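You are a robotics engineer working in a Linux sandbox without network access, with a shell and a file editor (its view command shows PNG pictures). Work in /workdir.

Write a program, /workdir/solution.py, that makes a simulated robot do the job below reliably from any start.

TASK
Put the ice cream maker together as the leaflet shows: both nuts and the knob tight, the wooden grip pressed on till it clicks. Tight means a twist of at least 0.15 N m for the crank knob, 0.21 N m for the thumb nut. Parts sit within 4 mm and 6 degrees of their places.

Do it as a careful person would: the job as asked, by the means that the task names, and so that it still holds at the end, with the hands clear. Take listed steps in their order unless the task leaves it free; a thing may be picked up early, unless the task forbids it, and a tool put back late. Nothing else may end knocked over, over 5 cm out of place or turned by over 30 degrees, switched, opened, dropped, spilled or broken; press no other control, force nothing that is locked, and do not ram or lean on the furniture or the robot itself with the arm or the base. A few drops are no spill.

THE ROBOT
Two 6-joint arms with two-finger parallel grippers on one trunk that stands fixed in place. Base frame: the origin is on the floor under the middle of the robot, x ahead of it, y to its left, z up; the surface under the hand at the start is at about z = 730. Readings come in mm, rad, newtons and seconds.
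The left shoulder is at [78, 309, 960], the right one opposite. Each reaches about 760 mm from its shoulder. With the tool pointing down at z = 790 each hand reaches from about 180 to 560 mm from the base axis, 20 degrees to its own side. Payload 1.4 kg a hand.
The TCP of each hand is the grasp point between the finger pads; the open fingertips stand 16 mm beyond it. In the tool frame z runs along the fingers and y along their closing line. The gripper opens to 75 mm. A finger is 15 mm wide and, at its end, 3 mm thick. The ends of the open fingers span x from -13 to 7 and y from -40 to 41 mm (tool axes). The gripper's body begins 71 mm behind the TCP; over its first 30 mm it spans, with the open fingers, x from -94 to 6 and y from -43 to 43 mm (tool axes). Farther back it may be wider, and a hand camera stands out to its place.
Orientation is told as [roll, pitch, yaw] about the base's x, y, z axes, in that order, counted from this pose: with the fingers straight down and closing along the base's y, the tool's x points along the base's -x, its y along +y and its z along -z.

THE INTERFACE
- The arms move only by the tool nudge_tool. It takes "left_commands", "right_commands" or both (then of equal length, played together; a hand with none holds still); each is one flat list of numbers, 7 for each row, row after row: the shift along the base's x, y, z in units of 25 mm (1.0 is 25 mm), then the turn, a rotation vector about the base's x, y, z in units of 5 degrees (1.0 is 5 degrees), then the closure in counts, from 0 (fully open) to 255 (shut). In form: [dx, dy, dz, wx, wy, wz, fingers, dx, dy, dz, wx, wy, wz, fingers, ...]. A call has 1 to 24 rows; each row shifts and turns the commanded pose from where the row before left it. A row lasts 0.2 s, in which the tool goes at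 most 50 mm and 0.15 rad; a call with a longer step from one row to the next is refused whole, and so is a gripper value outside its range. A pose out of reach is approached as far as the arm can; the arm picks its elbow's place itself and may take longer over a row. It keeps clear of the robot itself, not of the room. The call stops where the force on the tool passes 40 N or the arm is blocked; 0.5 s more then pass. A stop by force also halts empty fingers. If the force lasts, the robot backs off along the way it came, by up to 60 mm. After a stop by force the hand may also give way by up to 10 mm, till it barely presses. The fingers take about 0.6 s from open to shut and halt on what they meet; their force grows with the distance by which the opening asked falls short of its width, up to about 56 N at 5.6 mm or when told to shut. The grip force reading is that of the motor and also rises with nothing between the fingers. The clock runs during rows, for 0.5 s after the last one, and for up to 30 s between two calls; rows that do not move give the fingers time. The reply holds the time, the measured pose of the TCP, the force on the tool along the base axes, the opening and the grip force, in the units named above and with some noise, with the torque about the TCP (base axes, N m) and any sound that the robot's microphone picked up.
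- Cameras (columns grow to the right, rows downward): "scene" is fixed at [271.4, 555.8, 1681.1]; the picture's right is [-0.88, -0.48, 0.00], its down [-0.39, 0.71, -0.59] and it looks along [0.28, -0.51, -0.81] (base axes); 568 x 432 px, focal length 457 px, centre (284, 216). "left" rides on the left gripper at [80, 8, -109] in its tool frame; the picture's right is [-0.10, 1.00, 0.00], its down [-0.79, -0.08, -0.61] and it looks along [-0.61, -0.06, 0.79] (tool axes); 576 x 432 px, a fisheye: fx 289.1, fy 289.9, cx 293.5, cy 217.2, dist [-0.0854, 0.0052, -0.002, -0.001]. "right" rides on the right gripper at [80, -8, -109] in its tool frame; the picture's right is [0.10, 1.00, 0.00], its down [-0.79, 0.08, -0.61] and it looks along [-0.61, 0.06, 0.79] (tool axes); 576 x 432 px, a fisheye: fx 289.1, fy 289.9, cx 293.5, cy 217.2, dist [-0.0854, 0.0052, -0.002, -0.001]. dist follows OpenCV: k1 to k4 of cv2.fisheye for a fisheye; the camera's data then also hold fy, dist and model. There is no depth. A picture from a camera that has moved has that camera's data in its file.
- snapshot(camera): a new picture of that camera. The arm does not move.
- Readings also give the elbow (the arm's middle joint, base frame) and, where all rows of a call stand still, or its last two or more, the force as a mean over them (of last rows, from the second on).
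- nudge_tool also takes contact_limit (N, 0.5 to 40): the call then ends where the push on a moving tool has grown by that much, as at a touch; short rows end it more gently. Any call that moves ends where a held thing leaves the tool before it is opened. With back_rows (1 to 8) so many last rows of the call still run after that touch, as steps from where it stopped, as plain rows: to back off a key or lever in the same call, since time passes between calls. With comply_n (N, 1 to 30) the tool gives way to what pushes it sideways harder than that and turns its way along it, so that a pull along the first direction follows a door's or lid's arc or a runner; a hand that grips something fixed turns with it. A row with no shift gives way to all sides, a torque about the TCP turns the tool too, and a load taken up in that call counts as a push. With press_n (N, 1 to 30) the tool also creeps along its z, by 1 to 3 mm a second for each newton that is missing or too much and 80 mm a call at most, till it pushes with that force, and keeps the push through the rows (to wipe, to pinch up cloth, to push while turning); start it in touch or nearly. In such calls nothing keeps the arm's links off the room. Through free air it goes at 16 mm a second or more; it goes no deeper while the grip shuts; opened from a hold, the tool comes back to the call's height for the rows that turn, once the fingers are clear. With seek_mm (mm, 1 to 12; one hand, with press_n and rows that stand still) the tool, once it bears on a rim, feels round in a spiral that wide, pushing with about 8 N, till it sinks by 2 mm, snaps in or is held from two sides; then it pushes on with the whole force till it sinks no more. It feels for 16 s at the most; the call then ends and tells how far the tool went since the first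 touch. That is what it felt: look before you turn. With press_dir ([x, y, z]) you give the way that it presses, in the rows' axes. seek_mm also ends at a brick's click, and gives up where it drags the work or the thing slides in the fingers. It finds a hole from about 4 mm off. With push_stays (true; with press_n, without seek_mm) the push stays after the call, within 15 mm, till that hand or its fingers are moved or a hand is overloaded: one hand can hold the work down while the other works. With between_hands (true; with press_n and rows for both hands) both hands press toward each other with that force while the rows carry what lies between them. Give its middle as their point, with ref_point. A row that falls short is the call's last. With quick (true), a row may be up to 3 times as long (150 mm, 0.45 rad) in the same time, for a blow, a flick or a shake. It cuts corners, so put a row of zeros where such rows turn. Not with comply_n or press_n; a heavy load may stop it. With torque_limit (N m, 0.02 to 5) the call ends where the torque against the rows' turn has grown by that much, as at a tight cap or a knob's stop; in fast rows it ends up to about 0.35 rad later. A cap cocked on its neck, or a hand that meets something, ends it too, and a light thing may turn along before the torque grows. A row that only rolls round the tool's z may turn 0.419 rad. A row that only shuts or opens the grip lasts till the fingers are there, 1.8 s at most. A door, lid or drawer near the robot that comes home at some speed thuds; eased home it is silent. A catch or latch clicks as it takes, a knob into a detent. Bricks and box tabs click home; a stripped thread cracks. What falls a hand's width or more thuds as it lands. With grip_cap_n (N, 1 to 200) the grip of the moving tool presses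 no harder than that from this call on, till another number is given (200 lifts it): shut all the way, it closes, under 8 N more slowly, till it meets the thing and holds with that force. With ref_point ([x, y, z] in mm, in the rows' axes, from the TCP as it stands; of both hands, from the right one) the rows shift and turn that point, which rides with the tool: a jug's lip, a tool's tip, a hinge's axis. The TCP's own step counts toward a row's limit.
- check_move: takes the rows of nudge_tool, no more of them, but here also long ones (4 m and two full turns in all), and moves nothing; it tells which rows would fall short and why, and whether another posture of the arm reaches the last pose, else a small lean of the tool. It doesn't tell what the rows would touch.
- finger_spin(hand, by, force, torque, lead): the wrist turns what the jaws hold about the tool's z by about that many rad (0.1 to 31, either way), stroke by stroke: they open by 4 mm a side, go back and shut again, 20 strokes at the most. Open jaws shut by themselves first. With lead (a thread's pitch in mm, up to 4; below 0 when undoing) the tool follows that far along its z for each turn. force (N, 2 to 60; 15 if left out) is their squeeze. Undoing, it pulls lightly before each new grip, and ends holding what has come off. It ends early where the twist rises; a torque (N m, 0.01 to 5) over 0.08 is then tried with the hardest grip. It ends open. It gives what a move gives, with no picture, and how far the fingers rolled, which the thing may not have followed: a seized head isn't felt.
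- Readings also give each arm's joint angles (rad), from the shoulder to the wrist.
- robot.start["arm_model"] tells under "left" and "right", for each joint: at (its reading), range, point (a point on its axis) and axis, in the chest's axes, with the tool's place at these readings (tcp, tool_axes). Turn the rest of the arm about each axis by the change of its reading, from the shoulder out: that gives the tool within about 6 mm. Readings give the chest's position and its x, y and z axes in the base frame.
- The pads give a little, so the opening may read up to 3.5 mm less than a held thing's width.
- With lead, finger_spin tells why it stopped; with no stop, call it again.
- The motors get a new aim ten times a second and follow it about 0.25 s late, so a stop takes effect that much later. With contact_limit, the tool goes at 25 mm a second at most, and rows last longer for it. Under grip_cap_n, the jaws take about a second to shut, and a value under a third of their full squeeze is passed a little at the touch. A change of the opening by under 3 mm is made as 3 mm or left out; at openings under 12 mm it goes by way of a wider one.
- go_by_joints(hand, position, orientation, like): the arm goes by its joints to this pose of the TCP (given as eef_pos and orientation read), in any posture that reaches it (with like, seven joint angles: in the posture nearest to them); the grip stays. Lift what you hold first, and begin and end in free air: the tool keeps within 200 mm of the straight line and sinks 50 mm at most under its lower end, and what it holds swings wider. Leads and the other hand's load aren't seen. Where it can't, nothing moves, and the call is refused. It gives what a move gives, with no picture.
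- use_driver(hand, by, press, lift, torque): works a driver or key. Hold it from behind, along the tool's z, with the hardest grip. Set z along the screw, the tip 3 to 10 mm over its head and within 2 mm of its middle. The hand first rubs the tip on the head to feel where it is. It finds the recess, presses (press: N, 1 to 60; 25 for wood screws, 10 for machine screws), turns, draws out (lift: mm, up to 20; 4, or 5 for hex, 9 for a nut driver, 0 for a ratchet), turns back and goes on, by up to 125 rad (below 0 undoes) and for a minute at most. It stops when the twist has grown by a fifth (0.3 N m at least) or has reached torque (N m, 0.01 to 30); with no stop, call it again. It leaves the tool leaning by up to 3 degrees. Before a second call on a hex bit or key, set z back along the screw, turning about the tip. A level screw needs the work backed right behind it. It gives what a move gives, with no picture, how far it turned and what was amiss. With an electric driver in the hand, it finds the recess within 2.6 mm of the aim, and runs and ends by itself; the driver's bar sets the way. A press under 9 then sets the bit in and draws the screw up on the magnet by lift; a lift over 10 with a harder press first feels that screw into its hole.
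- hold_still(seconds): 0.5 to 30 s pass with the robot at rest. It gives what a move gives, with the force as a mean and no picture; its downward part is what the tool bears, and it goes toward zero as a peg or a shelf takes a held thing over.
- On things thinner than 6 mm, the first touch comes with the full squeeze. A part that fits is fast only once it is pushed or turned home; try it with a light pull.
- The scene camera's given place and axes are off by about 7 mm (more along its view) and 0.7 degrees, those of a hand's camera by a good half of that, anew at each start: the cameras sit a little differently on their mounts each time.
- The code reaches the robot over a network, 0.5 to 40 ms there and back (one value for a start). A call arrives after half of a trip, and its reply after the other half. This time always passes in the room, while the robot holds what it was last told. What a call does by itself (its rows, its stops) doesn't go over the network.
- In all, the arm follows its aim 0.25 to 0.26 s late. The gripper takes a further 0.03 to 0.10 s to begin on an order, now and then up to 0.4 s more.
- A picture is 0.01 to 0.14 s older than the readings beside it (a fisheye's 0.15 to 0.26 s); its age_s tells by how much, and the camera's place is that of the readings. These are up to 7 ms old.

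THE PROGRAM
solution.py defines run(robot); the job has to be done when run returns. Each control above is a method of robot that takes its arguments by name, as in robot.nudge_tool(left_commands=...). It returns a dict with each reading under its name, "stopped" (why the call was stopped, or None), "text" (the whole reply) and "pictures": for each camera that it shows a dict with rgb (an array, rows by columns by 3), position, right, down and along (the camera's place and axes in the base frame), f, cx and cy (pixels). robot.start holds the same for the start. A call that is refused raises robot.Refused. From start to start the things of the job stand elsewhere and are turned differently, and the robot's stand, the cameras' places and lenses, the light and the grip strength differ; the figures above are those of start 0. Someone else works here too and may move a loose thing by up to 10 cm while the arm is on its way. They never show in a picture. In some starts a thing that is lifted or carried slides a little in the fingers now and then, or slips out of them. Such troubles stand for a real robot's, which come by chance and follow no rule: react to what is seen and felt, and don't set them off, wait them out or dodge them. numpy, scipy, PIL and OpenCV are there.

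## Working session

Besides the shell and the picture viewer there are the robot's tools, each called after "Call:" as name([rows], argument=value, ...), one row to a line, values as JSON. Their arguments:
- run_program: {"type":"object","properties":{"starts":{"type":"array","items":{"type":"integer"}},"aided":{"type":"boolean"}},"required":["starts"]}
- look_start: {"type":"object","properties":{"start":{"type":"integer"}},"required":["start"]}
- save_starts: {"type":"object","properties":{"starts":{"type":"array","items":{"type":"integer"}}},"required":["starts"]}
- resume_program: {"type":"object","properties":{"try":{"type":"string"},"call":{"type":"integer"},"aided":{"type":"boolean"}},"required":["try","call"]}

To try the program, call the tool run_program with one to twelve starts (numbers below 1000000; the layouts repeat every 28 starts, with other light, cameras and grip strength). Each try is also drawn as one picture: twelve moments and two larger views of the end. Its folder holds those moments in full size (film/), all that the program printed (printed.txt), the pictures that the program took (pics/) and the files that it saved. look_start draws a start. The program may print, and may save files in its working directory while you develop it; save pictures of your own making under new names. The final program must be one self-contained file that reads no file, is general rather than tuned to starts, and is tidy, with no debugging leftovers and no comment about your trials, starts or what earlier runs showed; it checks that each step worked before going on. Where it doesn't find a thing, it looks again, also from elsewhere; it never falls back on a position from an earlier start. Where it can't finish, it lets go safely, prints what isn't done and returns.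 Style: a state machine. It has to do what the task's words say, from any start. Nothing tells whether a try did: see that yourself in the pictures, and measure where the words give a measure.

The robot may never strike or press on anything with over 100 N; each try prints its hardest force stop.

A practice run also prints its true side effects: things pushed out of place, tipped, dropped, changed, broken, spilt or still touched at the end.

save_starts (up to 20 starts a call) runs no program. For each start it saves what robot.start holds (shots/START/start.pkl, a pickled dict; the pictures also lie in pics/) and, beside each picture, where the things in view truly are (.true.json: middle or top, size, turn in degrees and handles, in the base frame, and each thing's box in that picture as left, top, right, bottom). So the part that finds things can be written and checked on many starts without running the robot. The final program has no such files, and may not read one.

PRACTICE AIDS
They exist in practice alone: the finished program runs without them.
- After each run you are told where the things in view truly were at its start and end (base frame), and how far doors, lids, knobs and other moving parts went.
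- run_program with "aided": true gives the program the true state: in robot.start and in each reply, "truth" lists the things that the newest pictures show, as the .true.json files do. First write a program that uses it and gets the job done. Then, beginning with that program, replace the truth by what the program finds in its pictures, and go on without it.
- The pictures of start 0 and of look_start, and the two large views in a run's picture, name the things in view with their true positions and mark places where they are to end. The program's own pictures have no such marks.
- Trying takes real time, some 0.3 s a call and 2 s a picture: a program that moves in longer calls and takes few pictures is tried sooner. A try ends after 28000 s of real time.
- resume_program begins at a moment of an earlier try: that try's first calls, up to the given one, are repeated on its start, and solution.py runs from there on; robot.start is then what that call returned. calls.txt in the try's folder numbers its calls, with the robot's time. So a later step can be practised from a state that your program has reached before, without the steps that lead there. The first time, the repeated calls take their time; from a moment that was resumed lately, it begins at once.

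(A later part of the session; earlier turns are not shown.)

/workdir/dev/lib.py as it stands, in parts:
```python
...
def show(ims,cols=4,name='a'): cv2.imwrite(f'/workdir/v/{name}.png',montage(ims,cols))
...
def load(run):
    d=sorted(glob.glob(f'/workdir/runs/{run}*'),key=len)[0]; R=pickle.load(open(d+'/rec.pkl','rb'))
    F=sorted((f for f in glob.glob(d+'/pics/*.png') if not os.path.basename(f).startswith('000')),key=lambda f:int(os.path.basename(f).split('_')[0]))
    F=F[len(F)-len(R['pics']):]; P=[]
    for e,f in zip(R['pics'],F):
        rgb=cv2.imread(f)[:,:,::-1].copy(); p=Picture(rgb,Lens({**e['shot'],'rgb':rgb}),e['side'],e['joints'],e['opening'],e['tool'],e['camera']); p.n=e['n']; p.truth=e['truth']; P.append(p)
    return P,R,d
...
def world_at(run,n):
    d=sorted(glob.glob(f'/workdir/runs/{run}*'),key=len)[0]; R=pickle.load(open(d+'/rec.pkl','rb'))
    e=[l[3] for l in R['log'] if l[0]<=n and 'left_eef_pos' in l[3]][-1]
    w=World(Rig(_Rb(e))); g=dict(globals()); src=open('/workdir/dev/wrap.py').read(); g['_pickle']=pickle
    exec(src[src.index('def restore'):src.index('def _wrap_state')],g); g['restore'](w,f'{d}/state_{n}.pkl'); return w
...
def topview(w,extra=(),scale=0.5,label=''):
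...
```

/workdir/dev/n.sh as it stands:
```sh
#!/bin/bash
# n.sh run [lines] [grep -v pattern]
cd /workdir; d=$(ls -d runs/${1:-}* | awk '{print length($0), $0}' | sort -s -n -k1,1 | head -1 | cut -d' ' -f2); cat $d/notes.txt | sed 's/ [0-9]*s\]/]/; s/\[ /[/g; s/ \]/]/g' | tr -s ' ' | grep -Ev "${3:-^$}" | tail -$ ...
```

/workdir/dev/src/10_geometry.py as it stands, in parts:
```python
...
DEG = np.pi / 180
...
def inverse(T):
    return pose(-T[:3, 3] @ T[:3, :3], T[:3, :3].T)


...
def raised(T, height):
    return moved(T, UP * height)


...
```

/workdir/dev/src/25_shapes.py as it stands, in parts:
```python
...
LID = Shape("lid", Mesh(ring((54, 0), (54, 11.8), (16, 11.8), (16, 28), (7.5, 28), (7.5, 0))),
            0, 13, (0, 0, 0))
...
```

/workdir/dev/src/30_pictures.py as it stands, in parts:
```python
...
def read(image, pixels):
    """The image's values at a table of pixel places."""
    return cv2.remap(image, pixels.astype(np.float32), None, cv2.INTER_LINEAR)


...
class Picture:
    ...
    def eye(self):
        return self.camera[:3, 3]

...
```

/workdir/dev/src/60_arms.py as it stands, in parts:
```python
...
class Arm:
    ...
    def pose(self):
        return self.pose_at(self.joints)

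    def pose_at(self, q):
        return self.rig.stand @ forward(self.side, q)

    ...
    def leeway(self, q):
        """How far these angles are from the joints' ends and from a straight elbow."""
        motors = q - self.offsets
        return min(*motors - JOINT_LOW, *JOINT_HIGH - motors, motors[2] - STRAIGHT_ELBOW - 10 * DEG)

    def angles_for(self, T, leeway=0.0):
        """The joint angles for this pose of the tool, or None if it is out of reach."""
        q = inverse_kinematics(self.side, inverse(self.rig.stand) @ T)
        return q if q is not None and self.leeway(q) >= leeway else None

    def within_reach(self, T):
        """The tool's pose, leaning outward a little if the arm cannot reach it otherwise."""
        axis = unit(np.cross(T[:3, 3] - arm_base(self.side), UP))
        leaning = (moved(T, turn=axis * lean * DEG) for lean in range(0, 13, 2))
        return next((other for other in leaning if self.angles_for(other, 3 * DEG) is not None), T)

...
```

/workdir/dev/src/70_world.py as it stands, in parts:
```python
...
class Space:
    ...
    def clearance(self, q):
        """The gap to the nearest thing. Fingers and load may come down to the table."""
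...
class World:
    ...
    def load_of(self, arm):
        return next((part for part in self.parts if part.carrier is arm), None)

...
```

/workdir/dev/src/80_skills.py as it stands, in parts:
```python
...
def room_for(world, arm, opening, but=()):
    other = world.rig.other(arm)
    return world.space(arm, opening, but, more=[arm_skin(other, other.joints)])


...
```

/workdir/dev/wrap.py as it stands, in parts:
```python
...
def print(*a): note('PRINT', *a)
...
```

```bash
cd /workdir && cat dev/src/78_seeing.py dev/src/80_skills.py dev/src/90_job.py
```

```text
# ------------------------------------------------------------------ seeing

def sighting(mesh, prior, doubt, picture, scenery):
    """The mesh's pose in the picture, sought farther off if it fits poorly. None if it is not there."""
    result = fit(mesh, prior, doubt, [picture], scenery)
    if result.support < 0.55:
        wider = fit(mesh, prior, 9 * doubt, [picture], scenery)
        result = wider if wider.support > result.support + 0.08 else result
    return result.pose if result.support > 0.35 and result.count > 15 else None


def see(world, part, picture, doubt):
    """Corrects the part's pose by the picture. Returns whether that shows it."""
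    T = sighting(part.shape.mesh, part.pose, doubt, picture, world.scenery(part))
    if T is not None:
        part.put(T, part.carrier)
    return T is not None


def see_on_table(world, part, picture):
    rest = part.shape.rest
    part.put(levelled(part.pose @ inverse(rest)) @ rest, None)
    if not see(world, part, picture, spread(3, 2, 0.3, 3 if part.shape.period else 0)):
        part.lost = True
        raise Setback(f"the {part.shape.name} is not where it was")


def see_in_hand(world, part, picture, size):
    pads = part.carrier.pose @ pose((0, 0, 8))
    if not see(world, part, picture, play(part.pose, pads, size * vec(1.2, 0.6, 1.2), size * vec(1, 1.5, 1))):
        raise Setback(f"the {part.shape.name} is not seen in the fingers")


def see_assembly(world, picture, size=1.0, spin=0.5):
    """Corrects the pose of the tub with all that is in it."""
    tub, parts = world.part(TUB), world.assembly()
    mesh = Mesh(*[placed(inverse(tub.pose) @ part.pose, solid) for part in parts for solid in part.shape.mesh.solids])
    top = levelled(tub.pose @ pose(180 * UP))
    prior = top @ pose(-180 * UP)
    doubt = play(prior, top, size * vec(2.5, 2.5, 2), vec(0.4, 0.4, spin))
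    T = sighting(mesh, prior, doubt, picture, world.scenery(*parts))
    if T is None:
        tub.lost = True
        raise Setback("the tub is not where it was")
    tub.put(T, None)


def see_seat(world, part, picture, size):
    """Corrects the poses of what the part is to sit on. The dasher and the crank have some play."""
    see_assembly(world, picture, size)
    if part.shape in (LID, FRAME, BUSHING, CRANK, KNOB):
        dasher = world.part(DASHER)
        see(world, dasher, picture, spread(0.3, 0.3, 0.7 if part.shape is LID else 0.15, 3))
    if part.shape is GRIP:
        see(world, world.part(CRANK), picture, spread(0.5, 0.5, 0.5, 3))


# ------------------------------------------------------------------ skills

PARK = DEG * vec(-40, -20, 106, 69, 90, 0)


def room_for(world, arm, opening, but=()):
    other = world.rig.other(arm)
    return world.space(arm, opening, but, more=[arm_skin(other, other.joints)])


def travel(world, arm, goal):
    """Takes the arm to a pose of the tool or to joint angles, clear of everything."""
    q = goal if goal.ndim == 1 else arm.angles_for(arm.within_reach(goal))
    if q is None:
        raise Setback(f"a pose is out of the {arm.name} arm's reach")
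    loaded = world.load_of(arm) is not None
    arm.swing(*room_for(world, arm, arm.opening if loaded else 75).path(q), speed=0.55 if loaded else 0.9)


def park(world, arm):
    if abs(arm.joints - PARK).max() > 5 * DEG:
        travel(world, arm, PARK)


def rise(arm, height):
    arm.glide(arm.within_reach(raised(arm.pose, height)), speed=0.35)


def close_on(arm, tool, width, force, what):
    """Brings the open fingers to the tool pose and shuts them on a thing of this width."""
    arm.settle(tool, 1.5)
    arm.grip(0, force)
    if abs(arm.opening + 1 - width) > 4:
        raise Setback(f"the fingers have not closed on the {what}")


def let_go(arm, height):
    arm.relax()
    arm.grip(arm.opening + 18)
    rise(arm, height)
    arm.grip(75)


def take(world, transfer):
    """Takes a part up from the table, and sees how it sits in the fingers."""
    part, arm, grasp = transfer.part, transfer.arm, transfer.grasp
    handling, hold = HANDLING[part.shape], inverse(part.pose) @ transfer.pick
    arm.ask_width(75)
    travel(world, arm, raised(transfer.pick, handling.lift))
    see_on_table(world, part, arm.look())
    arm.ask_width(grasp.opening)
    arm.settle(raised(part.pose @ hold, handling.lift - 15), 2.5, 3)
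    close_on(arm, part.pose @ hold, grasp.width, handling.force, part.shape.name)
    slid = (inverse(arm.pose) @ part.pose @ hold)[:3, 3] * (1, 0, 1)
    part.put(arm.pose @ pose(slid) @ inverse(hold), arm)
    rise(arm, handling.lift)
    see_in_hand(world, part, arm.look(), 1.5)


def lower(arm, way, height, push=4.0):
    """Goes down the way, a tool pose for each height, in short legs till the load rests on something.

    Returns the height at which it rests under a light push.
    """
    foot = way(0)[2, 3]
    left = arm.pose[2, 3] - foot
    while left > height + 1:
        step = min(left - height, 8)
        arm.glide(way(left - step), speed=0.2)
        before, left = left, arm.pose[2, 3] - foot
        if before - left < step / 2:
            break
    arm.push(-push * UP)
    return arm.pose[2, 3] - foot


def put_down(world, part, spot):
    """Stands the held part on the table."""
    arm, lift = part.carrier, HANDLING[part.shape].lift
    travel(world, arm, raised(spot @ inverse(part.local), lift))
    see_in_hand(world, part, arm.look(), 0.7)
    tool = arm.within_reach(spot @ inverse(part.local))
    arm.settle(raised(tool, 7), 2)
    if lower(arm, lambda height: raised(tool, height), -2, push=1.5) > 6:
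        raise Setback(f"the {part.shape.name} does not come down on the table")
    part.put(lying(part.shape, part.pose @ inverse(part.shape.rest)), None)
    let_go(arm, lift)
    see_on_table(world, part, arm.look())


def way_to_seat(world, site, part, like):
    """For each height over its seat, the held part's pose. It is turned as nearly like this as it fits."""
    handling = HANDLING[part.shape]
    seat = min(seats_of(world, part, site), key=lambda seat: apart(seat, like))
    turn = yaw_of(like) - yaw_of(seat)
    seat = seat @ upright((0, 0, 0), turn - (wrap(turn, handling.seat_period) if handling.seat_period else 0))
    aside = np.zeros(3)
    if part.shape in (LID, FRAME):
        aside = (apply(world.part(DASHER).pose, 208 * UP) - seat[:3, 3]) * (1, 1, 0)
    return lambda height: moved(seat, height * UP + aside * np.interp(height, (22, handling.travel - 28), (0, 1)))


# Where a part is tried in turn: shifts in units of its catch, and turns in units of its spin.
TRIES = [(np.zeros(3), 0)] * 2 + [(radius * heading(2.4 * k), (1, -1, 0, 2, -2)[k % 5])
                                  for k, radius in enumerate(np.linspace(0.8, 2.2, 14))]


def insert(world, site, part, like):
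    """Sets the held part on its seat, or on the start of its thread. Where it catches, it is tried anew."""
    arm, handling = part.carrier, HANDLING[part.shape]

    def sight(size, shift=np.zeros(3), spin=0):
        picture = arm.look()
        see_in_hand(world, part, picture, 0.5)
        see_seat(world, part, picture, size)
        way = way_to_seat(world, site, part, like)
        return lambda height: moved(way(height), handling.catch * shift, handling.spin * spin * UP) @ inverse(part.local)

    height = handling.travel + 4
    arm.settle(arm.within_reach(sight(1.0)(height + 2)), 1.5)
    for shift, spin in TRIES:
        way = sight(0.4, shift, spin)
        arm.settle(way(height), 0.7)
        left = lower(arm, way, handling.stop)
        if left < handling.stop + handling.slack:
            return
        height = min(left + 4, handling.travel + 4)
        arm.glide(way(height))
    raise Setback(f"the {part.shape.name} does not go home")


def check_in_place(world, site, part, picture):
    """Sees that a part that was let go of sits in its place."""
    see_assembly(world, picture)
    seen = see(world, part, picture, spread(1, 1.5, 1, 3 if part.shape.period else 0))
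    shift, turn = difference(part.pose, way_to_seat(world, site, part, part.pose)(0))
    if not seen or length(shift) > 3.5 or length(turn[:2]) > 6 * DEG:
        raise Setback(f"the {part.shape.name} is not seen in its place")


def drag(world, transfer):
    """Pulls the tub over the table by its wall, and watches how it follows."""
    tub, arm, grasp, end = transfer.part, transfer.arm, transfer.grasp, levelled(transfer.end)
    arm.ask_width(75)
    travel(world, arm, raised(transfer.pick, 50))
    see_assembly(world, arm.look(), spin=1.5)
    arm.ask_width(grasp.opening)
    arm.settle(raised(tub.pose @ grasp.tool, 35), 2.5, 3)
    close_on(arm, tub.pose @ grasp.tool, grasp.width, 200, "tub")
    held, pull = arm.pose, 4.0
    for _ in range(int(apart(tub.pose, end) / 20) + 12):
        start, before = levelled(tub.pose), arm.pose
        shift, turn = difference(end, start)
        stride = np.r_[shift[:2], 0, 100 * turn[2]]
        if length(stride) < 10:
            break
        share = min(1, 35 / length(stride))
        tool = moved(spun(held, start[:3, 3], share * turn[2]), share * shift * (1, 1, 0))
        if arm.angles_for(tool, 2 * DEG) is None:
            break
        drift = unit(stride * (1, 1, 1, 0.6))
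        lead = arm.give(pull * drift[:3] + 3 * UP, 60 * pull * drift[3] * UP, at=apply(start, 130 * UP))
        arm.glide(tool, lead=lead)
        shift, turn = difference(arm.pose, before)
        tub.put(moved(spun(tub.pose, before[:3, 3], turn[2]), shift * (1, 1, 0)), None)
        see_assembly(world, arm.look(), 1.5, spin=3)
        gone = np.r_[(tub.pose - start)[:2, 3], 0, 100 * wrap(yaw_of(tub.pose) - yaw_of(start))] @ unit(stride)
        pull = np.clip(pull + 2.5 * (1 - gone / length(share * stride)), 3, 12)
        held = moved(held, (arm.pose - held)[:3, 3] * (1, 1, 0), difference(arm.pose, held)[1] * UP)
    let_go(arm, 50)
    see_assembly(world, arm.look(), 1.5, spin=3)


def steady_crank(world, arm):
    """Takes the crank by its pin, so that it cannot turn along with the knob."""
    crank = world.part(CRANK)
    back = pose((0, 0, -45))
    tools = [levelled(crank.pose) @ grasp for grasp in PIN_GRASPS]
    index = room_for(world, arm, 36, but=[crank]).station([[tool @ back, tool] for tool in tools])[1]
    if index is None:
        raise Setback("the crank's pin is out of reach")
    arm.ask_width(75)
    travel(world, arm, tools[index] @ back)
    picture = arm.look()
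    see_assembly(world, picture)
    see(world, crank, picture, spread(0.7, 0.7, 0.5, 3))
    arm.ask_width(36)
    close_on(arm, levelled(crank.pose) @ PIN_GRASPS[index], 7.8, 40, "crank's pin")


def free_crank(arm):
    arm.relax()
    arm.grip(36)
    arm.glide(arm.pose @ pose((0, 0, -45)))


class Screwing:
    """An upright hand that turns a part on its thread, stroke by stroke. Angles are the tool's yaw."""

    def __init__(self, world, part):
        self.world, self.part, self.arm, self.handling = world, part, part.carrier, HANDLING[part.shape]
        self.centre, self.tool = part.pose[:3, 3], self.arm.pose
        self.opening = self.handling.grasps[0].width + 13

    def at(self, angle):
        return spun(self.tool, self.centre, angle)

    @property
    def angle(self):
        """The roll of the hand from where it began."""
        rough = self.arm.side * (self.arm.joints[5] - self.arm.angles_for(self.tool, -1)[5])
        return rough + wrap(yaw_of(self.arm.pose) - yaw_of(self.tool) - rough)

    def limit(self, way):
        """How far the hand can roll, against the clock for a way of 1 and with it for -1."""
        space, angle = room_for(self.world, self.arm, self.opening, but=self.world.assembly() + [self.part]), 0
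        while abs(angle) < 4.5:
            q = self.arm.angles_for(self.at(angle + 0.07 * way), 3 * DEG)
            if q is None or space.clearance(q) < 6:
                break
            angle += 0.07 * way
        return angle

    def roll(self, end, push=0.0, speed=1.0):
        start = self.angle
        aims = self.arm.aims_along(*map(self.at, np.linspace(start, end, int(abs(end - start) / 0.1) + 2)[1:]))
        aims += [jacobian(self.arm.side, q, forward(self.arm.side, q)[:3, 3])[2] * -push / STIFFNESS for q in aims]
        self.arm.send(self.arm.paced(aims, speed))

    def start(self):
        """Turns the part onto its thread. Returns whether a light tug leaves it there."""
        self.roll(self.limit(-1), push=3, speed=0.6)
        before = self.arm.pose
        self.arm.glide(raised(before, 6))
        return self.arm.pose[2, 3] - before[2, 3] < 3.5

    def regrip(self, angle, force):
        self.arm.relax()
        self.arm.grip(self.opening)
        self.roll(angle)
        close_on(self.arm, self.at(angle), self.handling.grasps[0].width, force, self.part.shape.name)

    def run_down(self, seat):
        """Turns the part with a light grip till it takes some twist."""
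        self.centre = seat[:3, 3]
        self.tool = pose(self.centre + (FINGERTIP + 4) * UP, tool_axes(yaw_of(self.tool) + np.pi))
        first, last = self.limit(1), self.limit(-1)
        for _ in range(int(9 * 2 * np.pi / (first - last))):
            self.regrip(first, 28)
            for angle in np.linspace(first, last, int((first - last) / 1.1) + 2)[1:]:
                self.roll(angle)
                if self.arm.twist > 140 and self.tighten(last):
                    return
        raise Setback(f"the {self.part.shape.name} does not get tight")

    def tighten(self, last):
        """Turns on in small steps with the hardest grip. Returns whether the twist was reached."""
        if self.angle < last + 40 * DEG:
            self.regrip(last + 60 * DEG, 200)
        self.arm.grip(0)
        for _ in range(12):
            self.roll(self.angle - max(self.arm.twist, 0) / STIFFNESS[5] - 3 * DEG)
            if self.arm.twist > self.handling.twist:
                return True
        self.arm.grip(0, 28)
        return False


def press_grip(world, grip):
    """Presses on the wooden grip's head with shut fingers, harder and harder till it clicks."""
    head = levelled(grip.pose)
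    for pushes, arm in itertools.product(HEAD_PUSHES, world.rig.arms):
        tools = [head @ push for push in pushes]
        cost, index = world.space(arm, 0, but=[grip]).station([[raised(tool, 25), raised(tool, -5)] for tool in tools])
        if cost < 2:
            break
    else:
        raise Setback("the wooden grip's head is out of reach")
    park(world, world.rig.other(arm))
    travel(world, arm, raised(tools[index], 25))
    picture = arm.look()
    see_seat(world, grip, picture, 1.0)
    if not see(world, grip, picture, spread(2, 2, 1, 0)):
        raise Setback("the wooden grip is not seen on its pin")
    top = apply(grip.pose, 52 * UP)
    tool = moved(tools[index], top - apply(head, 52 * UP))
    arm.grip(0, 30)
    arm.settle(raised(tool, 4), 1)
    lower(arm, lambda height: raised(tool, height), -1)
    clicked = False
    for _ in range(7):
        arm.push(-4 * UP)
        clicked = "click" in world.rig.readings["text"]
        if clicked:
            break
    arm.relax()
    rise(arm, 25)
    arm.grip(75)
    if not clicked:
        raise Setback("the wooden grip has not clicked")
    return arm


# --------------------------------------------------------------------- job

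ORDER = [CAN, DASHER, LID, FRAME, NUT, NUT, BUSHING, CRANK, KNOB, GRIP]
SURVEY = DEG * np.array([
    (-30, 12, 75, 78, 74, 28), (-38, 15, 77, 74, 60, 50), (-43, -40, 111, 74, 68, 56), (16, -11, 99, 81, 78, 29),
    (20, 7, 82, 80, 93, 23), (29, 28, 43, 81, 100, -11), (49, -33, 102, 79, 115, -38), (49, -12, 113, 49, 136, -41),
    (4, 8, 89, 69, 126, -61), (-24, 22, 55, 77, 99, -75)])


class State(Enum):
    SURVEY = auto()
    PLAN = auto()
    DRAG = auto()
    FETCH = auto()
    PUT_DOWN = auto()
    INSERT = auto()
    SCREW = auto()
    RELEASE = auto()
    PRESS = auto()
    RECOVER = auto()
    FINISH = auto()
    END = auto()


class Job:
    """The state machine. Each state is the method of its name, which returns the next state."""

    def __init__(self, robot):
        self.rig = Rig(robot)
        self.world = World(self.rig)
        self.site = self.transfer = self.end = None

    def run(self, state=State.SURVEY):
        while state is not State.END:
            try:
                state = getattr(self, state.name.lower())()
            except Setback as setback:
                print(f"Setback: {setback}.")
                state = State.RECOVER

    def survey(self):
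        pictures = []
        for arm in self.rig.arms:
            arm.swing(PARK)
        for arm in self.rig.arms:
            for q in SURVEY:
                arm.swing(q)
                pictures.append(arm.look())
            arm.swing(PARK)
        corrections, self.world.clutter = calibrate(pictures)
        for arm in self.rig.arms:
            arm.offsets, arm.mount = corrections[arm.side]
        self.world.find_table(pictures)
        self.world.find_parts([TUB, *ORDER], pictures)
        self.world.level_on_parts(pictures)
        return State.PLAN

    def plan(self):
        world = self.world
        waiting = [part for part in world.parts if part.shape is not TUB and not part.fitted]
        if not waiting:
            return State.FINISH
        tub = world.part(TUB)
        if self.site is None or not self.site.reached or apart(self.site.pose, tub.pose) > 15:
            self.site = site_as_it_stands(world) or (self.site if self.site and not self.site.reached else choose_site(world))
        if self.site.reached:
            shape = min((part.shape for part in waiting), key=ORDER.index)
            transfers = (plan_fitting(world, self.site, part) for part in waiting if part.shape is shape)
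            self.transfer = max(filter(None, transfers), key=lambda transfer: transfer.seats, default=None)
        else:
            self.transfer = plan_bringing_tub(world, self.site)
        if self.transfer is None:
            raise Setback("no way is found to go on")
        self.end = self.transfer.end
        park(world, self.rig.other(self.transfer.arm))
        return State.DRAG if self.transfer.part is tub else State.FETCH

    def drag(self):
        drag(self.world, self.transfer)
        return State.PLAN

    def fetch(self):
        take(self.world, self.transfer)
        return State.INSERT if self.transfer.seats else State.PUT_DOWN

    def put_down(self):
        part = self.transfer.part
        put_down(self.world, part, lying(part.shape, self.end @ inverse(part.shape.rest)))
        return State.PLAN

    def insert(self):
        world, part, arm = self.world, self.transfer.part, self.transfer.arm
        handling = HANDLING[part.shape]
        travel(world, arm, raised(self.end @ inverse(part.local), handling.travel + 25))
        if part.shape is KNOB:
            steady_crank(world, self.rig.other(arm))
        insert(world, self.site, part, self.end)
        return State.SCREW if handling.twist else State.RELEASE

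    def screw(self):
        part = self.transfer.part
        screwing = Screwing(self.world, part)
        if not screwing.start():
            raise Setback(f"the {part.shape.name} has not taken the thread")
        seat = way_to_seat(self.world, self.site, part, self.end)(0)
        part.put(seat, self.world.part(TUB))
        screwing.run_down(seat)
        return State.RELEASE

    def release(self):
        world, part, arm = self.world, self.transfer.part, self.transfer.arm
        height = HANDLING[part.shape].stop if part.shape is GRIP else 0
        part.put(way_to_seat(world, self.site, part, part.pose)(height), world.part(TUB))
        let_go(arm, max(45, TABLE + 255 + FINGERTIP - arm.pose[2, 3]) if part.shape is not CAN else 50)
        if part.shape is KNOB:
            free_crank(self.rig.other(arm))
        if part.shape is GRIP:
            return State.PRESS
        check_in_place(world, self.site, part, arm.look())
        part.fitted = True
        return State.PLAN

    def press(self):
        world, grip = self.world, self.transfer.part
        arm = press_grip(world, grip)
        check_in_place(world, self.site, grip, arm.look())
        grip.fitted = True
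        return State.PLAN

    def recover(self):
        return State.END

    def finish(self):
        for arm in self.rig.arms:
            park(self.world, arm)
        return State.END


def run(robot):
    Job(robot).run()
```

```bash
cd /workdir && cat dev/src/55_finding.py dev/src/40_fitting.py; cat dev/lib.py dev/p1.py
```

```text
# ----------------------------------------------------------------- finding

def lying(shape, T):
    """The shape's pose on the table at the place and turn of the level pose T."""
    return upright((*T[:2, 3], TABLE), yaw_of(T)) @ shape.rest


def middle_of(shape, T):
    return apply(T, (shape.mesh.vertices.min(0) + shape.mesh.vertices.max(0)) / 2)


def views_of(shape, T, pictures, scenery, most):
    """The nearest pictures that show a good share of the shape."""
    points = apply(T, shape.mesh.vertices[::len(shape.mesh.vertices) // 20 + 1])
    near = sorted(pictures, key=lambda picture: length(picture.eye - middle_of(shape, T)))
    good = (picture for picture in near if picture.sees(points, [*scenery, *picture.hand()]).mean() > 0.5)
    return list(itertools.islice(good, most))


class Overview:
    """Pictures laid onto level planes over a patch of the room, and merged."""

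    def __init__(self, pictures, scenery, low, high, step=2.0):
        self.pictures, self.low, self.step = pictures, vec(*low), step
        self.size = 8 * np.ceil((vec(*high) - low) / step / 8).astype(int)
        self.masks = [picture.mask(scenery, 3) for picture in pictures]

    @lru_cache(3)
    def layer(self, level):
        """The edges, the tints and the weight of the pictures at this height over the table."""
        cells = np.stack(np.meshgrid(*map(np.arange, self.size // 8)), -1) * 8 + 3.5
        points = np.dstack([self.low + cells * self.step, np.full(cells.shape[:2], TABLE + level)])
        sums = np.zeros((*self.size[::-1], 6), np.float32)
        for picture, mask in zip(self.pictures, self.masks):
            distance = length(points - picture.eye)
            weight = (picture.eye[2] - TABLE - level) / distance * (400 / distance) ** 2
            pixels, weight = (cv2.resize(table.astype(np.float32), self.size)
                              for table in (picture.project(points), np.maximum(weight, 0)))
            weight *= read(mask, pixels)
            layers = np.dstack([grain_of(read(picture.tones, pixels)), read(picture.tints, pixels),
                                np.ones_like(weight)])
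            sums += layers * weight[..., None]
        return sums[..., :2] / (sums[..., 5:] + 0.05), sums[..., 2:5] / (sums[..., 5:] + 1e-6)

    def footprint(self, shape, yaw):
        """The shape from above, down to its level."""
        corners = apply(upright((0, 0, 0), yaw) @ shape.rest, shape.mesh.corners)
        upward = shape.mesh.normals @ shape.rest[2, :3] > 0.1
        half = int(length(corners[..., :2]).max() / self.step) + 4
        image = np.zeros((3 * (2 * half + 1),) * 2, np.uint8)
        for face in corners[upward & (corners[..., 2].max(1) > shape.level - 3)]:
            cv2.fillPoly(image, [np.int32((3 * (face[:, :2] / self.step + half) + 1).round())], 255)
        return cv2.resize(image, None, fx=1 / 3, fy=1 / 3, interpolation=cv2.INTER_AREA) / np.float32(255)

    def candidates(self, shape, count):
        """The poses at which the edges and the tint suit the shape best."""
        grain, tints = self.layer(shape.level)
        planes = cv2.split(cv2.GaussianBlur(grain, (0, 0), 1.0))
        suits = np.exp(-0.5 * length((tints - shape.tint) / (0.2, 0.25, 0.7)) ** 2).astype(np.float32)
        radius = length(apply(shape.rest, shape.mesh.vertices)[:, :2]).max()
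        yaws = np.arange(0, shape.period + 1e-6, min(3 * self.step / radius, 0.25))
        best, best_yaw = np.zeros((2, *suits.shape), np.float32)
        for yaw in yaws:
            footprint = self.footprint(shape, yaw)
            edges = grain_of(cv2.merge([10 * footprint] * 3))
            score = sum(cv2.filter2D(plane, -1, edge / length(edges).sum(), borderType=cv2.BORDER_CONSTANT)
                        for plane, edge in zip(planes, cv2.split(edges)))
            score *= 0.2 + cv2.filter2D(suits, -1, footprint / footprint.sum())
            best_yaw[score > best] = yaw
            best = np.maximum(best, score)
        for _ in range(count):
            row, column = np.unravel_index(best.argmax(), best.shape)
            yield best[row, column], upright((*self.low + vec(column, row) * self.step, TABLE), best_yaw[row, column])
            cv2.circle(best, (int(column), int(row)), int(15 / self.step) + 2, -1, -1)

    def find(self, shape, scenery, doubt, taken=()):
        """The best fit of the shape here, away from the places taken. None if nothing fits."""
        best, best_merit = None, 0
        for score, T in self.candidates(shape, 6):
            if score < best_merit or score < 0.1:
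                break
            if any(length(T[:2, 3] - place[:2]) < 20 for place in taken):
                continue
            views = views_of(shape, T @ shape.rest, self.pictures, scenery, 6)
            for turn in (0, np.pi) if shape is GRIP else (0, np.pi / 2) if shape is DASHER else (0,):
                result = fit(shape.mesh, T @ pose(rotation=rot_z(turn)) @ shape.rest, doubt, views, scenery)
                if result.support > 0.3 and score * result.support > best_merit:
                    best, best_merit = result, score * result.support
        return best


# ------------------------------------------------- fitting meshes to pictures

def spread(shift=0.0, rise=0.0, tilt=0.0, spin=0.0):
    """The covariance of a pose, from mm and degrees."""
    return np.diag((vec(shift, shift, rise, tilt * DEG, tilt * DEG, spin * DEG) + 1e-5) ** 2)


def play(T, pivot, shifts, turns):
    """The covariance of the pose T from mm along, and degrees about, the axes of the pose pivot."""
    axes, none = pivot[:3, :3], np.zeros((3, 3))
    root = np.block([[axes * shifts, skew(pivot[:3, 3] - T[:3, 3]) @ axes * turns * DEG],
                     [none, axes * turns * DEG]])
    return root @ root.T + spread()


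@dataclass
class Fit:
    pose: np.ndarray
    support: float = 0.0
    count: int = 0
    covariance: np.ndarray = None


class Trace:
    """The outline of a mesh in one picture, and how it moves with the mesh's pose."""

    def __init__(self, mesh, T, picture, scenery, most):
        self.picture = picture
        eye = apply(inverse(T), picture.eye)
        points, directions = mesh.outline(eye, 0.008, most)
        keep = ~mesh.hides(eye, points)
        points, directions = apply(T, points[keep]), directions[keep] @ T[:3, :3].T
        sight = points - picture.eye
        aside = 0.008 * length(sight)[:, None] * unit(np.cross(sight, directions))
        keep = picture.sees(np.vstack([points + aside, points - aside]), scenery).reshape(2, -1).all(0)
        self.points, directions = points[keep], directions[keep]
        self.pixels = picture.project(self.points)
        flow = np.stack([picture.project(self.points + 0.01 * axis) - self.pixels
                         for axis in np.eye(3)], -1) / 0.01
        self.normals = unit(np.einsum("nij,nj->ni", flow, directions))[:, ::-1] * (1, -1)
        self.flow = np.concatenate([flow, -flow @ skew(self.points - T[:3, 3])], -1)
        self.rates = np.einsum("ni,nij->nj", self.normals, self.flow)

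    def supports(self, changes, blur):
        """How well the outline lies on edges after each of these changes of the pose."""
        grain = cv2.GaussianBlur(self.picture.grain, (0, 0), blur)
        pixels = self.pixels + (changes @ self.flow.reshape(-1, 6).T).reshape(len(changes), -1, 2)
        return np.einsum("kni,ni->k", read(grain, pixels), doubled(self.normals))

    def peaks(self, reach):
        """The places of the edges across the outline, and their strengths."""
        steps = np.arange(-reach - 1, reach + 1.01, 0.5)
        across = self.pixels[:, None] + steps[:, None] * self.normals[:, None]
        along = self.normals[:, None, ::-1] * (1, -1)
        strips = [read(self.picture.tones, across + k * along) for k in (-1.2, 0, 1.2)]
        mean = sum(strips) / 3
        slope = length(mean[:, 2:] - mean[:, :-2])
        askew = length(strips[2] - strips[0])[:, 2:-2] / 2.4
        before, here, after = slope[:, :-2], slope[:, 1:-1], slope[:, 2:]
        places = steps[2:-2] + 0.25 * (after - before) / np.maximum(2 * here - before - after, 1e-6)
        peak = (here > before) & (here >= after)
        return np.where(peak, places, 99), peak * here ** 2 / (here ** 2 + 4.0 ** 2 + 6 * askew ** 2)


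def traces_of(mesh, T, pictures, scenery, most):
    traces = [Trace(mesh, T, picture, [*scenery, *picture.hand(but=mesh)], most)
              for picture in pictures]
    return [trace for trace in traces if len(trace.pixels) > 3]


def refine(mesh, prior, T, doubt, pictures, scenery, reaches=(4, 2.5, 2)):
    """Draws the mesh's outline onto the nearest edges, from the pose T on."""
    stiffness, result = np.linalg.inv(doubt), Fit(prior, covariance=doubt)
    for reach in reaches:
        traces = traces_of(mesh, T, pictures, scenery, 700)
        if not traces:
            break
        places, strengths = map(np.vstack, zip(*[trace.peaks(reach) for trace in traces]))
        rates, rows = np.vstack([trace.rates for trace in traces]), np.arange(len(places))
        gone, change = np.concatenate(difference(T, prior)), np.zeros(6)
        for width in np.geomspace(reach / 2, max(reach / 4, 0.6), 6):
            misses = places - (rates @ change)[:, None]
            likely = strengths * np.exp(-0.5 * (misses / width) ** 2)
            best = likely.argmax(1)
            weighted = rates.T * likely[rows, best]
            information = stiffness + weighted @ rates
            change = np.linalg.solve(information, weighted @ places[rows, best] - stiffness @ gone)
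        T = moved(T, change[:3], change[3:])
        result = Fit(T, likely.max(1).mean(), len(rows), np.linalg.inv(information))
    return result


def fit(mesh, prior, doubt, pictures, scenery=()):
    """The pose near the prior, within the covariance doubt, that suits the pictures best."""
    traces = traces_of(mesh, prior, pictures, scenery, 250)
    if not traces:
        return Fit(prior, covariance=doubt)
    draws = np.random.default_rng(0).normal(size=(1000, 6)) @ np.linalg.cholesky(doubt).T
    changes = draws * np.linspace(0, 1.6, 1000)[:, None]
    for blur, share in ((2.2, 0.3), (1.5, 0.12)):
        best = np.argsort(-sum(trace.supports(changes, blur) for trace in traces))[:20]
        changes = np.vstack([changes[best], changes[best].repeat(25, 0) + share * draws[:500]])
    scores = sum(trace.supports(changes, 1.0) for trace in traces)
    rates = np.vstack([trace.rates for trace in traces])
    results = []
    while len(results) < 3 and np.isfinite(scores.max()):
        change = changes[scores.argmax()]
        start = moved(prior, change[:3], change[3:])
        results.append(refine(mesh, prior, start, doubt, pictures, scenery))
        scores[np.abs((changes - change) @ rates.T).mean(1) < 2] = -np.inf
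    return max(results, key=lambda result: result.support)
"""dev helpers: loads the final-code modules and adds drawing / parameter fitting"""
import pickle,glob,sys,time,json,os
import numpy as np
for _f in sorted(glob.glob('/workdir/dev/src/*.py')): exec(compile(open(_f).read(),_f,'exec'))
np.set_printoptions(precision=2,suppress=True,linewidth=220)
SIDE={'left':1,'right':-1}
def montage(ims,cols):
    h=max(i.shape[0] for i in ims); w=max(i.shape[1] for i in ims)
    rows=(len(ims)+cols-1)//cols
    M=np.zeros((rows*h,cols*w,3),np.uint8)
    for k,i in enumerate(ims): M[k//cols*h:k//cols*h+i.shape[0],k%cols*w:k%cols*w+i.shape[1]]=i
    return M
def draw(pic,items,scenery=(),size=420,centre=None,half=None,gamma=0.7,fingers=True,label='',step=1,cols=None):
    tr=[]
    for mesh,T in items:
        oth=[(m,t) for m,t in items if m is not mesh or t is not T]
        tr.append(Trace(mesh,T,pic,[*scenery,*oth,*(pic.hand(mesh) if fingers else [])],1500).pixels)
    P=np.vstack(tr) if tr else np.zeros((0,2))
    if centre is None:
        if len(P)==0: centre,half=vec(288,216),288
        else: centre=(P.min(0)+P.max(0))/2; half=half or (P.max(0)-P.min(0)).max()/2*1.15+8
    s=size/(2*half); A=np.array([[s,0,size/2-s*centre[0]],[0,s,size/2-s*centre[1]]])
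    im=cv2.warpAffine((255*(pic.rgb[:,:,::-1]/255)**gamma).astype(np.uint8),A,(size,size),flags=cv2.INTER_CUBIC)
    for k,p in enumerate(tr):
        for u in (p@A[:,:2].T+A[:,2])[::step]: cv2.circle(im,tuple((u*16).round().astype(int)),12,(cols or [(255,0,255),(255,255,0),(0,255,255),(255,80,0)])[k%len(cols or 'abcd')],-1,cv2.LINE_AA,4)
    cv2.putText(im,label,(3,14),0,0.45,(0,255,255),1)
    return im
def show(ims,cols=4,name='a'): cv2.imwrite(f'/workdir/v/{name}.png',montage(ims,cols))
def fitparams(build,P,sig,obs,poses,doubts,reaches=(5,4,3,2.5,2,2,2),scen=None,picdoubt=None):
    """build(P,k)->Mesh for observation k; obs: list of (picture, pose index); poses fitted too"""
    names=list(sig); P=dict(P); P0=dict(P); n=len(names); pri=list(poses); poses=list(poses); m=len(poses)
    for reach in reaches:
        cache={}; Js=[];PL=[];ST=[]
        for k,(pic,g) in enumerate(obs):
            key=round(pic.opening) if build.__code__.co_argcount>1 else 0
            if key not in cache:
                b=(lambda p:build(p,pic)) if build.__code__.co_argcount>1 else build
                M=b(P); cache[key]=M,np.array([(b({**P,a:P[a]+0.01}).vertices-M.vertices)/0.01 for a in names])
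            M,dV=cache[key]; T=poses[g]
            t=Trace(M,T,pic,(scen(k,poses) if scen else pic.hand()),900)
            if len(t.pixels)<4: continue
            X=apply(inverse(T),t.points); a,b=M.vertices[M.edges[:,0]],M.vertices[M.edges[:,1]]
            u=np.clip(((X[:,None]-a)*(b-a)).sum(-1)/((b-a)**2).sum(-1),0,1); e=length(a+u[...,None]*(b-a)-X[:,None]).argmin(1); u=u[np.arange(len(e)),e][:,None]
            D=(dV[:,M.edges[e,0]]*(1-u)+dV[:,M.edges[e,1]]*u)@T[:3,:3].T
            J=np.zeros((len(X),n+6*m)); J[:,:n]=np.einsum('pni,ni->np',D,t.rates[:,:3]); J[:,n+6*g:n+6*g+6]=t.rates
            pl,st=t.peaks(reach); Js.append(J);PL.append(pl);ST.append(st)
        J,pl,st=map(np.vstack,(Js,PL,ST)); import scipy.linalg as sl
        K=sl.block_diag(np.diag([1/sig[a]**2 for a in names]),*[np.linalg.inv(d) for d in doubts])
        gone=np.r_[[P[a]-P0[a] for a in names],np.concatenate([np.concatenate(difference(a,b)) for a,b in zip(poses,pri)])]; x=np.zeros(len(K)); r=np.arange(len(J))
        for w in np.geomspace(reach/2,max(reach/4,0.6),6):
            lk=st*np.exp(-0.5*((pl-(J@x)[:,None])/w)**2); b=lk.argmax(1); W=J.T*lk[r,b]; H=K+W@J; x=np.linalg.solve(H,W@pl[r,b]-K@gone)
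        for i,a in enumerate(names): P[a]+=x[i]
        poses=[moved(T,x[n+6*g:][:3],x[n+6*g:][3:6]) for g,T in enumerate(poses)]
    sd=np.sqrt(np.diag(np.linalg.inv(H)))
    print('support %.2f'%lk.max(1).mean(),' '.join(f'{a}={P[a]:.2f}({sd[i]:.2f})' for i,a in enumerate(names)))
    return P,poses
def old_dataset(run,cache=True):
    f=f'/workdir/runs/{run}/cal.pkl'
    L=[l for l in pickle.load(open(f'/workdir/runs/{run}/log.pkl','rb')) if l['hand']!='scene' and l['tag']!='hand']
    P=[]; truth={}
    for l in L:
        h=l['hand']; s=SIDE[h]; R=l['read']
        q=inverse_kinematics(s,pose(R[h+'_eef_pos'],Rotation.from_euler('xyz',R[h+'_orientation']).as_matrix()@FINGERS_DOWN))
        q=(q+np.delete(R[h+'_joint angles'],2))/2
        qc=inverse_kinematics(s,pose(*l['cmd'][h])) if 'cmd' in l else None
        q=q+sag(s,q,(q-qc) if qc is not None else np.zeros(6)); T=forward(s,q)
        P.append(Picture(l['pic']['rgb'],Lens(l['pic']),s,q,R[h+'_gripper_width'],T,T@nominal_mount(s))); P[-1].tag=l['tag']
        for t in l['truth'] or []: truth.setdefault((t['name'],tuple(np.round(np.array(t['centre'])/30))),t)
    if cache and os.path.exists(f): res,C=pickle.load(open(f,'rb'))
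    else:
        res=calibrate(P); C=[(p.tool,p.camera) for p in P]; pickle.dump((res,C),open(f,'wb'))
    for p,(a,b) in zip(P,C): p.tool,p.camera=a,b
    return P,list(truth.values()),res
def load(run):
    d=sorted(glob.glob(f'/workdir/runs/{run}*'),key=len)[0]; R=pickle.load(open(d+'/rec.pkl','rb'))
    F=sorted((f for f in glob.glob(d+'/pics/*.png') if not os.path.basename(f).startswith('000')),key=lambda f:int(os.path.basename(f).split('_')[0]))
    F=F[len(F)-len(R['pics']):]; P=[]
    for e,f in zip(R['pics'],F):
        rgb=cv2.imread(f)[:,:,::-1].copy(); p=Picture(rgb,Lens({**e['shot'],'rgb':rgb}),e['side'],e['joints'],e['opening'],e['tool'],e['camera']); p.n=e['n']; p.truth=e['truth']; P.append(p)
    return P,R,d
def survey(run,cache=True):
    P,R,d=load(run); P=P[:20]; f=d+'/cal.pkl'; truth={}
    for p in P:
        for t in p.truth or []: truth.setdefault((t['name'],tuple(t['centre'])),t)
    if cache and os.path.exists(f): res,C=pickle.load(open(f,'rb'))
    else:
        res=calibrate(P); C=[(p.tool,p.camera) for p in P]; pickle.dump((res,C),open(f,'wb'))
    for p,(a,b) in zip(P,C): p.tool,p.camera=a,b
    return P,list(truth.values()),res
def tpose(t):
    T=upright((*t['centre'][:2],TABLE),t['yaw']*DEG); return T
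def planeview(pic,T,origin,ux,uy,rx,ry,res,grid=10,gamma=0.7):
    xs=np.arange(rx[0],rx[1],res); ys=np.arange(ry[1],ry[0],-res)
    X=vec(*origin)+xs[None,:,None]*vec(*ux)+ys[:,None,None]*vec(*uy)
    im=cv2.remap((255*(pic.rgb[:,:,::-1]/255)**gamma).astype(np.uint8),pic.project(apply(T,X)).astype(np.float32),None,cv2.INTER_CUBIC)
    for x in range(int(np.ceil(rx[0]/grid)*grid),int(rx[1]),grid):
        u=int((x-rx[0])/res); cv2.putText(im,str(x),(u-8,10),0,0.3,(0,0,255),1)
        for y in range(int(np.ceil(ry[0]/grid)*grid),int(ry[1]),grid): cv2.circle(im,(u,int((ry[1]-y)/res)),1,(255,0,255),-1)
    for y in range(int(np.ceil(ry[0]/grid)*grid),int(ry[1]),grid): cv2.putText(im,str(y),(0,int((ry[1]-y)/res)+3),0,0.3,(0,0,255),1)
    return im
def sideview(pic,T,at,rx,rz,res,grid=10):
    e=apply(inverse(T),pic.eye)-vec(*at); u=unit(np.cross(UP,e)); return planeview(pic,T,at,u,UP,rx,rz,res,grid)
_BUSH=Mesh(lathe((15,0),(15,9),(7,9),(7,0),hollow=True))
def to_truth(P,truth):
    """moves the pictures of a dataset into the truth's frame (yaw and shift from bushing and can)"""
    A=[];B=[]
    for t in truth:
        m={'cream can':Mesh(lathe((50,0),(50,140),(48.5,140),(48.5,2))),'white bushing':_BUSH}.get(t['name'])
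        if m is None: continue
        T=tpose(t); c=vec(*t['centre']); pics=sorted([p for p in P if p.sees(c[None],p.hand())[0]],key=lambda p:length(p.eye-c))[:12]
        r=max((fit(m,moved(T,(dx,dy,-4)),spread(6,4),pics) for dx in (-12,0,12) for dy in (-14,0,14)),key=lambda r:r.support)
        A.append(r.pose[:3,3]); B.append(T[:3,3])
        if m is _BUSH: k=len(A)-1
    a=wrap(bearing(B[1]-B[0])-bearing(A[1]-A[0])); G=pose(B[k]-rot_z(a)@A[k],rot_z(a))
    return G
def in_truth(run):
    P,truth,res=survey(run) if run[:3]>'011' else old_dataset(run); f=glob.glob(f'/workdir/runs/{run}')[0]+'/G.pkl'
    if not os.path.exists(f): pickle.dump(to_truth(P,truth),open(f,'wb'))
    G=pickle.load(open(f,'rb'))
    for p in P: p.tool,p.camera=G@p.tool,G@p.camera
    return P,truth,G
class _Rb:
    Refused=RuntimeError
    def __init__(s,start): s.start=start; s.n=0
def world_at(run,n):
    d=sorted(glob.glob(f'/workdir/runs/{run}*'),key=len)[0]; R=pickle.load(open(d+'/rec.pkl','rb'))
    e=[l[3] for l in R['log'] if l[0]<=n and 'left_eef_pos' in l[3]][-1]
    w=World(Rig(_Rb(e))); g=dict(globals()); src=open('/workdir/dev/wrap.py').read(); g['_pickle']=pickle
    exec(src[src.index('def restore'):src.index('def _wrap_state')],g); g['restore'](w,f'{d}/state_{n}.pkl'); return w
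SH={s.name:s for s in list(globals().values()) if isinstance(s,Shape)}
def pic_at(run,n):
    P,R,d=load(run); k=[i for i,p in enumerate(P) if p.n>=n][0]; p=P[k]; p.e=R['pics'][k]; return p
def shot(run,n,names=None,over=True,**kw):
    """picture n with the fits made in it (or the believed poses of the named parts)"""
    p=pic_at(run,n); F={f[0]:f[2] for f in p.e['fits']}
    items=[(SH[a].mesh,T) for a,T in F.items() if not names or a in names]+[(SH[a].mesh,T) for a,_,_,T in p.e['parts'] if names and a in names and a not in F]
    if 'at' in kw:
        nm,pt=kw.pop('at'); T=F.get(nm,[T for a,_,_,T in p.e['parts'] if a==nm][0]); kw['centre']=p.project(apply(T,pt))
    return draw(p,items if over else [],label=f'{n}',**kw)
def replay(run,side='left',aim0=None):
    """motor angles, aims (by summing the rows), wrench for each call"""
    d=sorted(glob.glob(f'/workdir/runs/{run}*'),key=len)[0]; R=pickle.load(open(d+'/rec.pkl','rb')); out=[]; s=SIDE[side]; C=None if aim0 is None else forward(s,aim0)
    for n,name,kw,e in R['log']:
        if 'left_eef_pos' not in e: continue
        a=Rig(_Rb(e)).arms[side=='right']
        if name=='nudge_tool' and side+'_commands' in kw and C is not None:
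            for r in np.reshape(kw[side+'_commands'],(-1,7)): C=moved(C,r[:3]*25,r[3:6]*5*DEG)
        if C is None or e['stopped'] or 'press_n' in kw: C=forward(s,a.motors)
        out.append((n,name,a.motors,inverse_kinematics(s,C),np.r_[a.force,a.torque],e))
    return out
TRUE_NAME={'wooden tub':'tub','cream can':'can','dasher':'dasher','can lid':'lid','top frame':'top frame','thumb nut':'thumb nut','white bushing':'bushing','crank':'crank','crank knob':'knob','wooden grip':'wooden grip'}
def truths(s):
    th={}
    for k in (s%28,s%28+28):
        for f in glob.glob(f'/workdir/shots/{k}/pics/000_*.true.json'):
            for t in json.load(open(f))['things']:
                if not any(o['name']==t['name'] and length(vec(*o['centre'])-t['centre'])<15 for o in th.values()): th[len(th)]=t
    return list(th.values())
def topview(w,extra=(),scale=0.5,label=''):
    im=np.full((int(900*scale),int(1500*scale),3),255,np.uint8); px=lambda P:np.int32(np.c_[(850-P[:,1])*scale,(900-P[:,0])*scale])
    cv2.polylines(im,[px(apply(w.table,TABLE_TOP.mesh.vertices[4:8]))],True,(150,150,150))
    for p in w.parts:
        for u in px(p.skin[::3]): cv2.circle(im,tuple(u),0,(200,80,0))
    for u in px(w.clutter): cv2.circle(im,tuple(u),1,(0,160,0))
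    for s in (1,-1):
        for r in (5,340,488): cv2.circle(im,tuple(px(arm_base(s)[None])[0]),int(r*scale),(200,200,200))
    for shape,T in extra:
        for u in px(apply(T,shape.mesh.skin(4))[::3]): cv2.circle(im,tuple(u),0,(0,0,255))
    cv2.putText(im,label,(3,14),0,0.5,(0,0,0),1); return im
def srun(s): return [os.path.basename(d) for d in sorted(glob.glob(f'/workdir/runs/03[01]_start{s}')+glob.glob(f'/workdir/runs/029_start{s}'))][-1]
"""offline dry run of the planner on surveyed worlds"""
exec(open('/workdir/dev/lib.py').read())
ORDER=(CAN,DASHER,LID,FRAME,NUT,NUT,BUSHING,CRANK,KNOB,GRIP)
def lean(T): return round(180-tilt_of(T)/DEG)
def dry(w,out):
    tub=w.part(TUB); site=site_as_it_stands(w) or choose_site(w); first=topview(w,[(TUB,site.pose)],0.3)
    def do(t):
        out.append(f'({t.part.shape.name[-4:].strip()} {t.arm.name[0]}{lean(t.pick)})'); t.part.put(lying(t.part.shape,levelled(t.end@inverse(t.part.shape.rest))),None)
    out.append(f'{site.arm.name[0]}{site.pose[:2,3].round().astype(int)}')
    for k in range(14):
        if site_as_it_stands(w): break
        t=plan_bringing_tub(w,site)
        if not t: raise Setback('tub')
        do(t)
    else: raise Setback('loop')
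    site=site_as_it_stands(w); second=topview(w,[],0.3)
    for s in ORDER:
        p=[p for p in w.parts if p.shape is s and not p.fitted][0]
        for k in range(6):
            t=plan_fitting(w,site,p)
            if not t: raise Setback(s.name)
            if t.seats: break
            do(t)
        else: raise Setback('loop')
        p.put(t.end,tub); p.fitted=True; out.append(f'{t.arm.name[0]}{lean(t.drop)}')
    return first,second
ims=[]
for s in sys.argv[1:]:
    w=world_at(srun(s),65); t0=time.time(); out=[]
    try: ims+=dry(w,out)
    except Setback as e: out+=['FAIL',str(e)]; ims+=[topview(w,[],0.3)]*2
    print(s,'%.0fs'%(time.time()-t0),*out,flush=True)
show(ims,4)
```

```bash
cd /workdir && ls runs | tail -20; dev/n.sh 032_start25 25; echo; dev/n.sh 032_start1 30; ls runs/032_start25
```

```text
030_start1
030_start10
030_start11
030_start17
030_start18
030_start19
030_start4
030_start6
031_start20
031_start21
031_start22
031_start23
031_start24
031_start25
031_start26
031_start27
032_start0
032_start1
032_start10
032_start25
[0] SURVEY
[64] PLAN
[64] FETCH lid left lean 20 [331. 72.] -> [377. 538.]
[67] see lid 0.68/443 [-1.8 -0.6 1.3] [-0. 0.2 0.] 
[73] see lid 0.64/469 [-0.2 -0.1 -0.2] [0.1 0.3 -0.1] 
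[74] PUT_DOWN
[74] at put_down:2030 put_down:1719 travel:1656 path:1147
[74] PRINT Setback: the left arm finds no free way.
[74] RECOVER

[178] see dasher 0.54/182 0.55/181 [0. -0. 0.1] [0. -0.1 0.1] 
[196] lower from 94.4 to -0.7 (0.0) in 14 [-0.8 -0.9] [0. 0.1 -0.3]
[196] RELEASE
[202] see tub 0.67/169 [0.2 -0.1 -0.1] [-0.1 -0.1 0.1] 
[202] see lid 0.76/308 [-0.2 -0.3 0.3] [-0.1 -0. 0.] 
[203] PLAN
[203] truth can lid [-0. -1. 149.] yaw 53.00 tilt 0
[203] FETCH top frame left lean 40 [531. -133.] -> [383. 234.]
[206] see top frame 0.78/551 [-1.4 0.4 1.2] [0. 0.2 -0.1] 
[214] see top frame 0.70/523 [-0. 0.7 0.2] [-1.3 -0.6 0.] 
[215] INSERT
[219] see top frame 0.70/523 [-0.1 0.1 0.1] [0. -0.1 -0.1] 
[219] see tub 0.66/117 [0.6 -0.4 0.2] [-0.1 -0.1 0.] 
[219] see dasher 0.48/53 0.49/53 [-0.1 0. -0.1] [-0. -0.1 1.4] 
[225] see top frame 0.68/523 [-0.1 -0. 0.] [-0. 0. -0.] 
[225] see tub 0.70/115 [0.8 -0.3 0.5] [-0.1 -0.1 -0.] 
[225] see dasher 0.47/36 0.57/37 [0.1 0.1 -0.] [-0. -0.1 2.5] 
[235] lower from 62.8 to -0.3 (0.0) in 9 [-0.2 0.5] [0.1 -0.1 0.1]
[235] RELEASE
[241] see tub 0.71/162 [-1.2 -0.1 -0.1] [0.1 0.2 -0.2] 
[241] see top frame 0.71/488 [0.1 -0.1 0.] [-0. -0.1 -0.] 
[242] PLAN
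[242] truth top frame [ 0. 1. 181.] yaw 180.00 tilt 0
[242] FETCH thumb nut left lean 0 [325. -49.] -> [386. 336.]
[245] see thumb nut 0.73/102 [-2.3 1.1 0.8] [-0. 0. 0.] 
[254] see thumb nut 0.67/103 [0.7 -0.8 1.] [-0.3 0.1 0.] 
[255] INSERT
[256] at insert:2036 travel:1656 swing:944 send:928
[256] PRINT Setback: the left arm was stopped: stopped in row 7 (left hand): the held thing left the tool; the commanded pose is now the measured one.
[256] RECOVER
calls.txt
film
film.png
notes.txt
pics
printed.txt
rec.pkl
solution.py
state_64.pkl
state_74.pkl
```

View /workdir/start0/pics/000_scene.png

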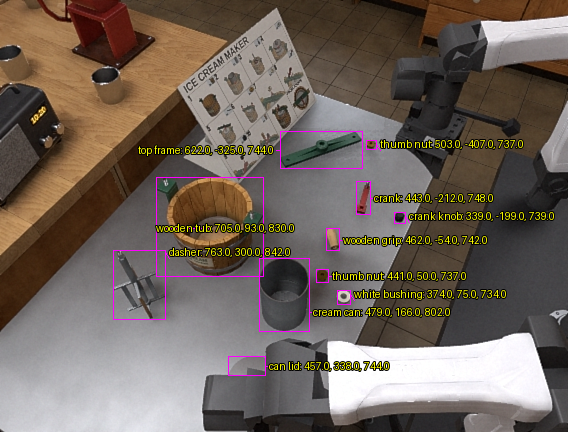

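```bash
cd /workdir && cat > dev/t.py <<'E'
exec(open('/workdir/dev/lib.py').read())
w=world_at('032_start25',74); a=w.rig.arms[0]; S=pickle.load(open('/workdir/runs/032_start25/state_74.pkl','rb')); t=S['transfer']
sp=room_for(w,a,a.opening); goal=a.angles_for(a.within_reach(raised(t[4],45)))
print(a.joints/DEG,goal/DEG,sp.clearance(a.joints),sp.clearance(goal), a.pose[:3,3])
for h in (0,20,40,60,100,150,200,250,300):
    for q in (a.joints,goal):
        v=a.angles_for(a.within_reach(raised(a.pose_at(q),h))); print(h,None if v is None else (round(sp.clearance(v)),round(a.leeway(v)/DEG)),end=' ')
    print()
show([topview(w,[(LID,t[4]@inverse(w.load_of(a).local)@np.eye(4))],0.6)],1)
E
python3 dev/t.py
```

```text
[ 38.74  23.13 120.79  18.7   81.8  -20.26] [-37.13  31.14 108.69  21.11  87.52  -7.35] 21.50838912422588 32 [325.89  74.42 803.9 ]
0 (22, 54) 0 (32, 63) 
20 (21, 56) 20 (32, 59) 
40 (24, 57) 40 (32, 55) 
60 (32, 52) 60 (32, 51) 
100 (32, 43) 100 (32, 42) 
150 (32, 32) 150 (32, 32) 
200 (32, 21) 200 (32, 20) 
250 (32, 9) 250 (32, 7) 
300 (32, 4) 300 (32, 6) 
```

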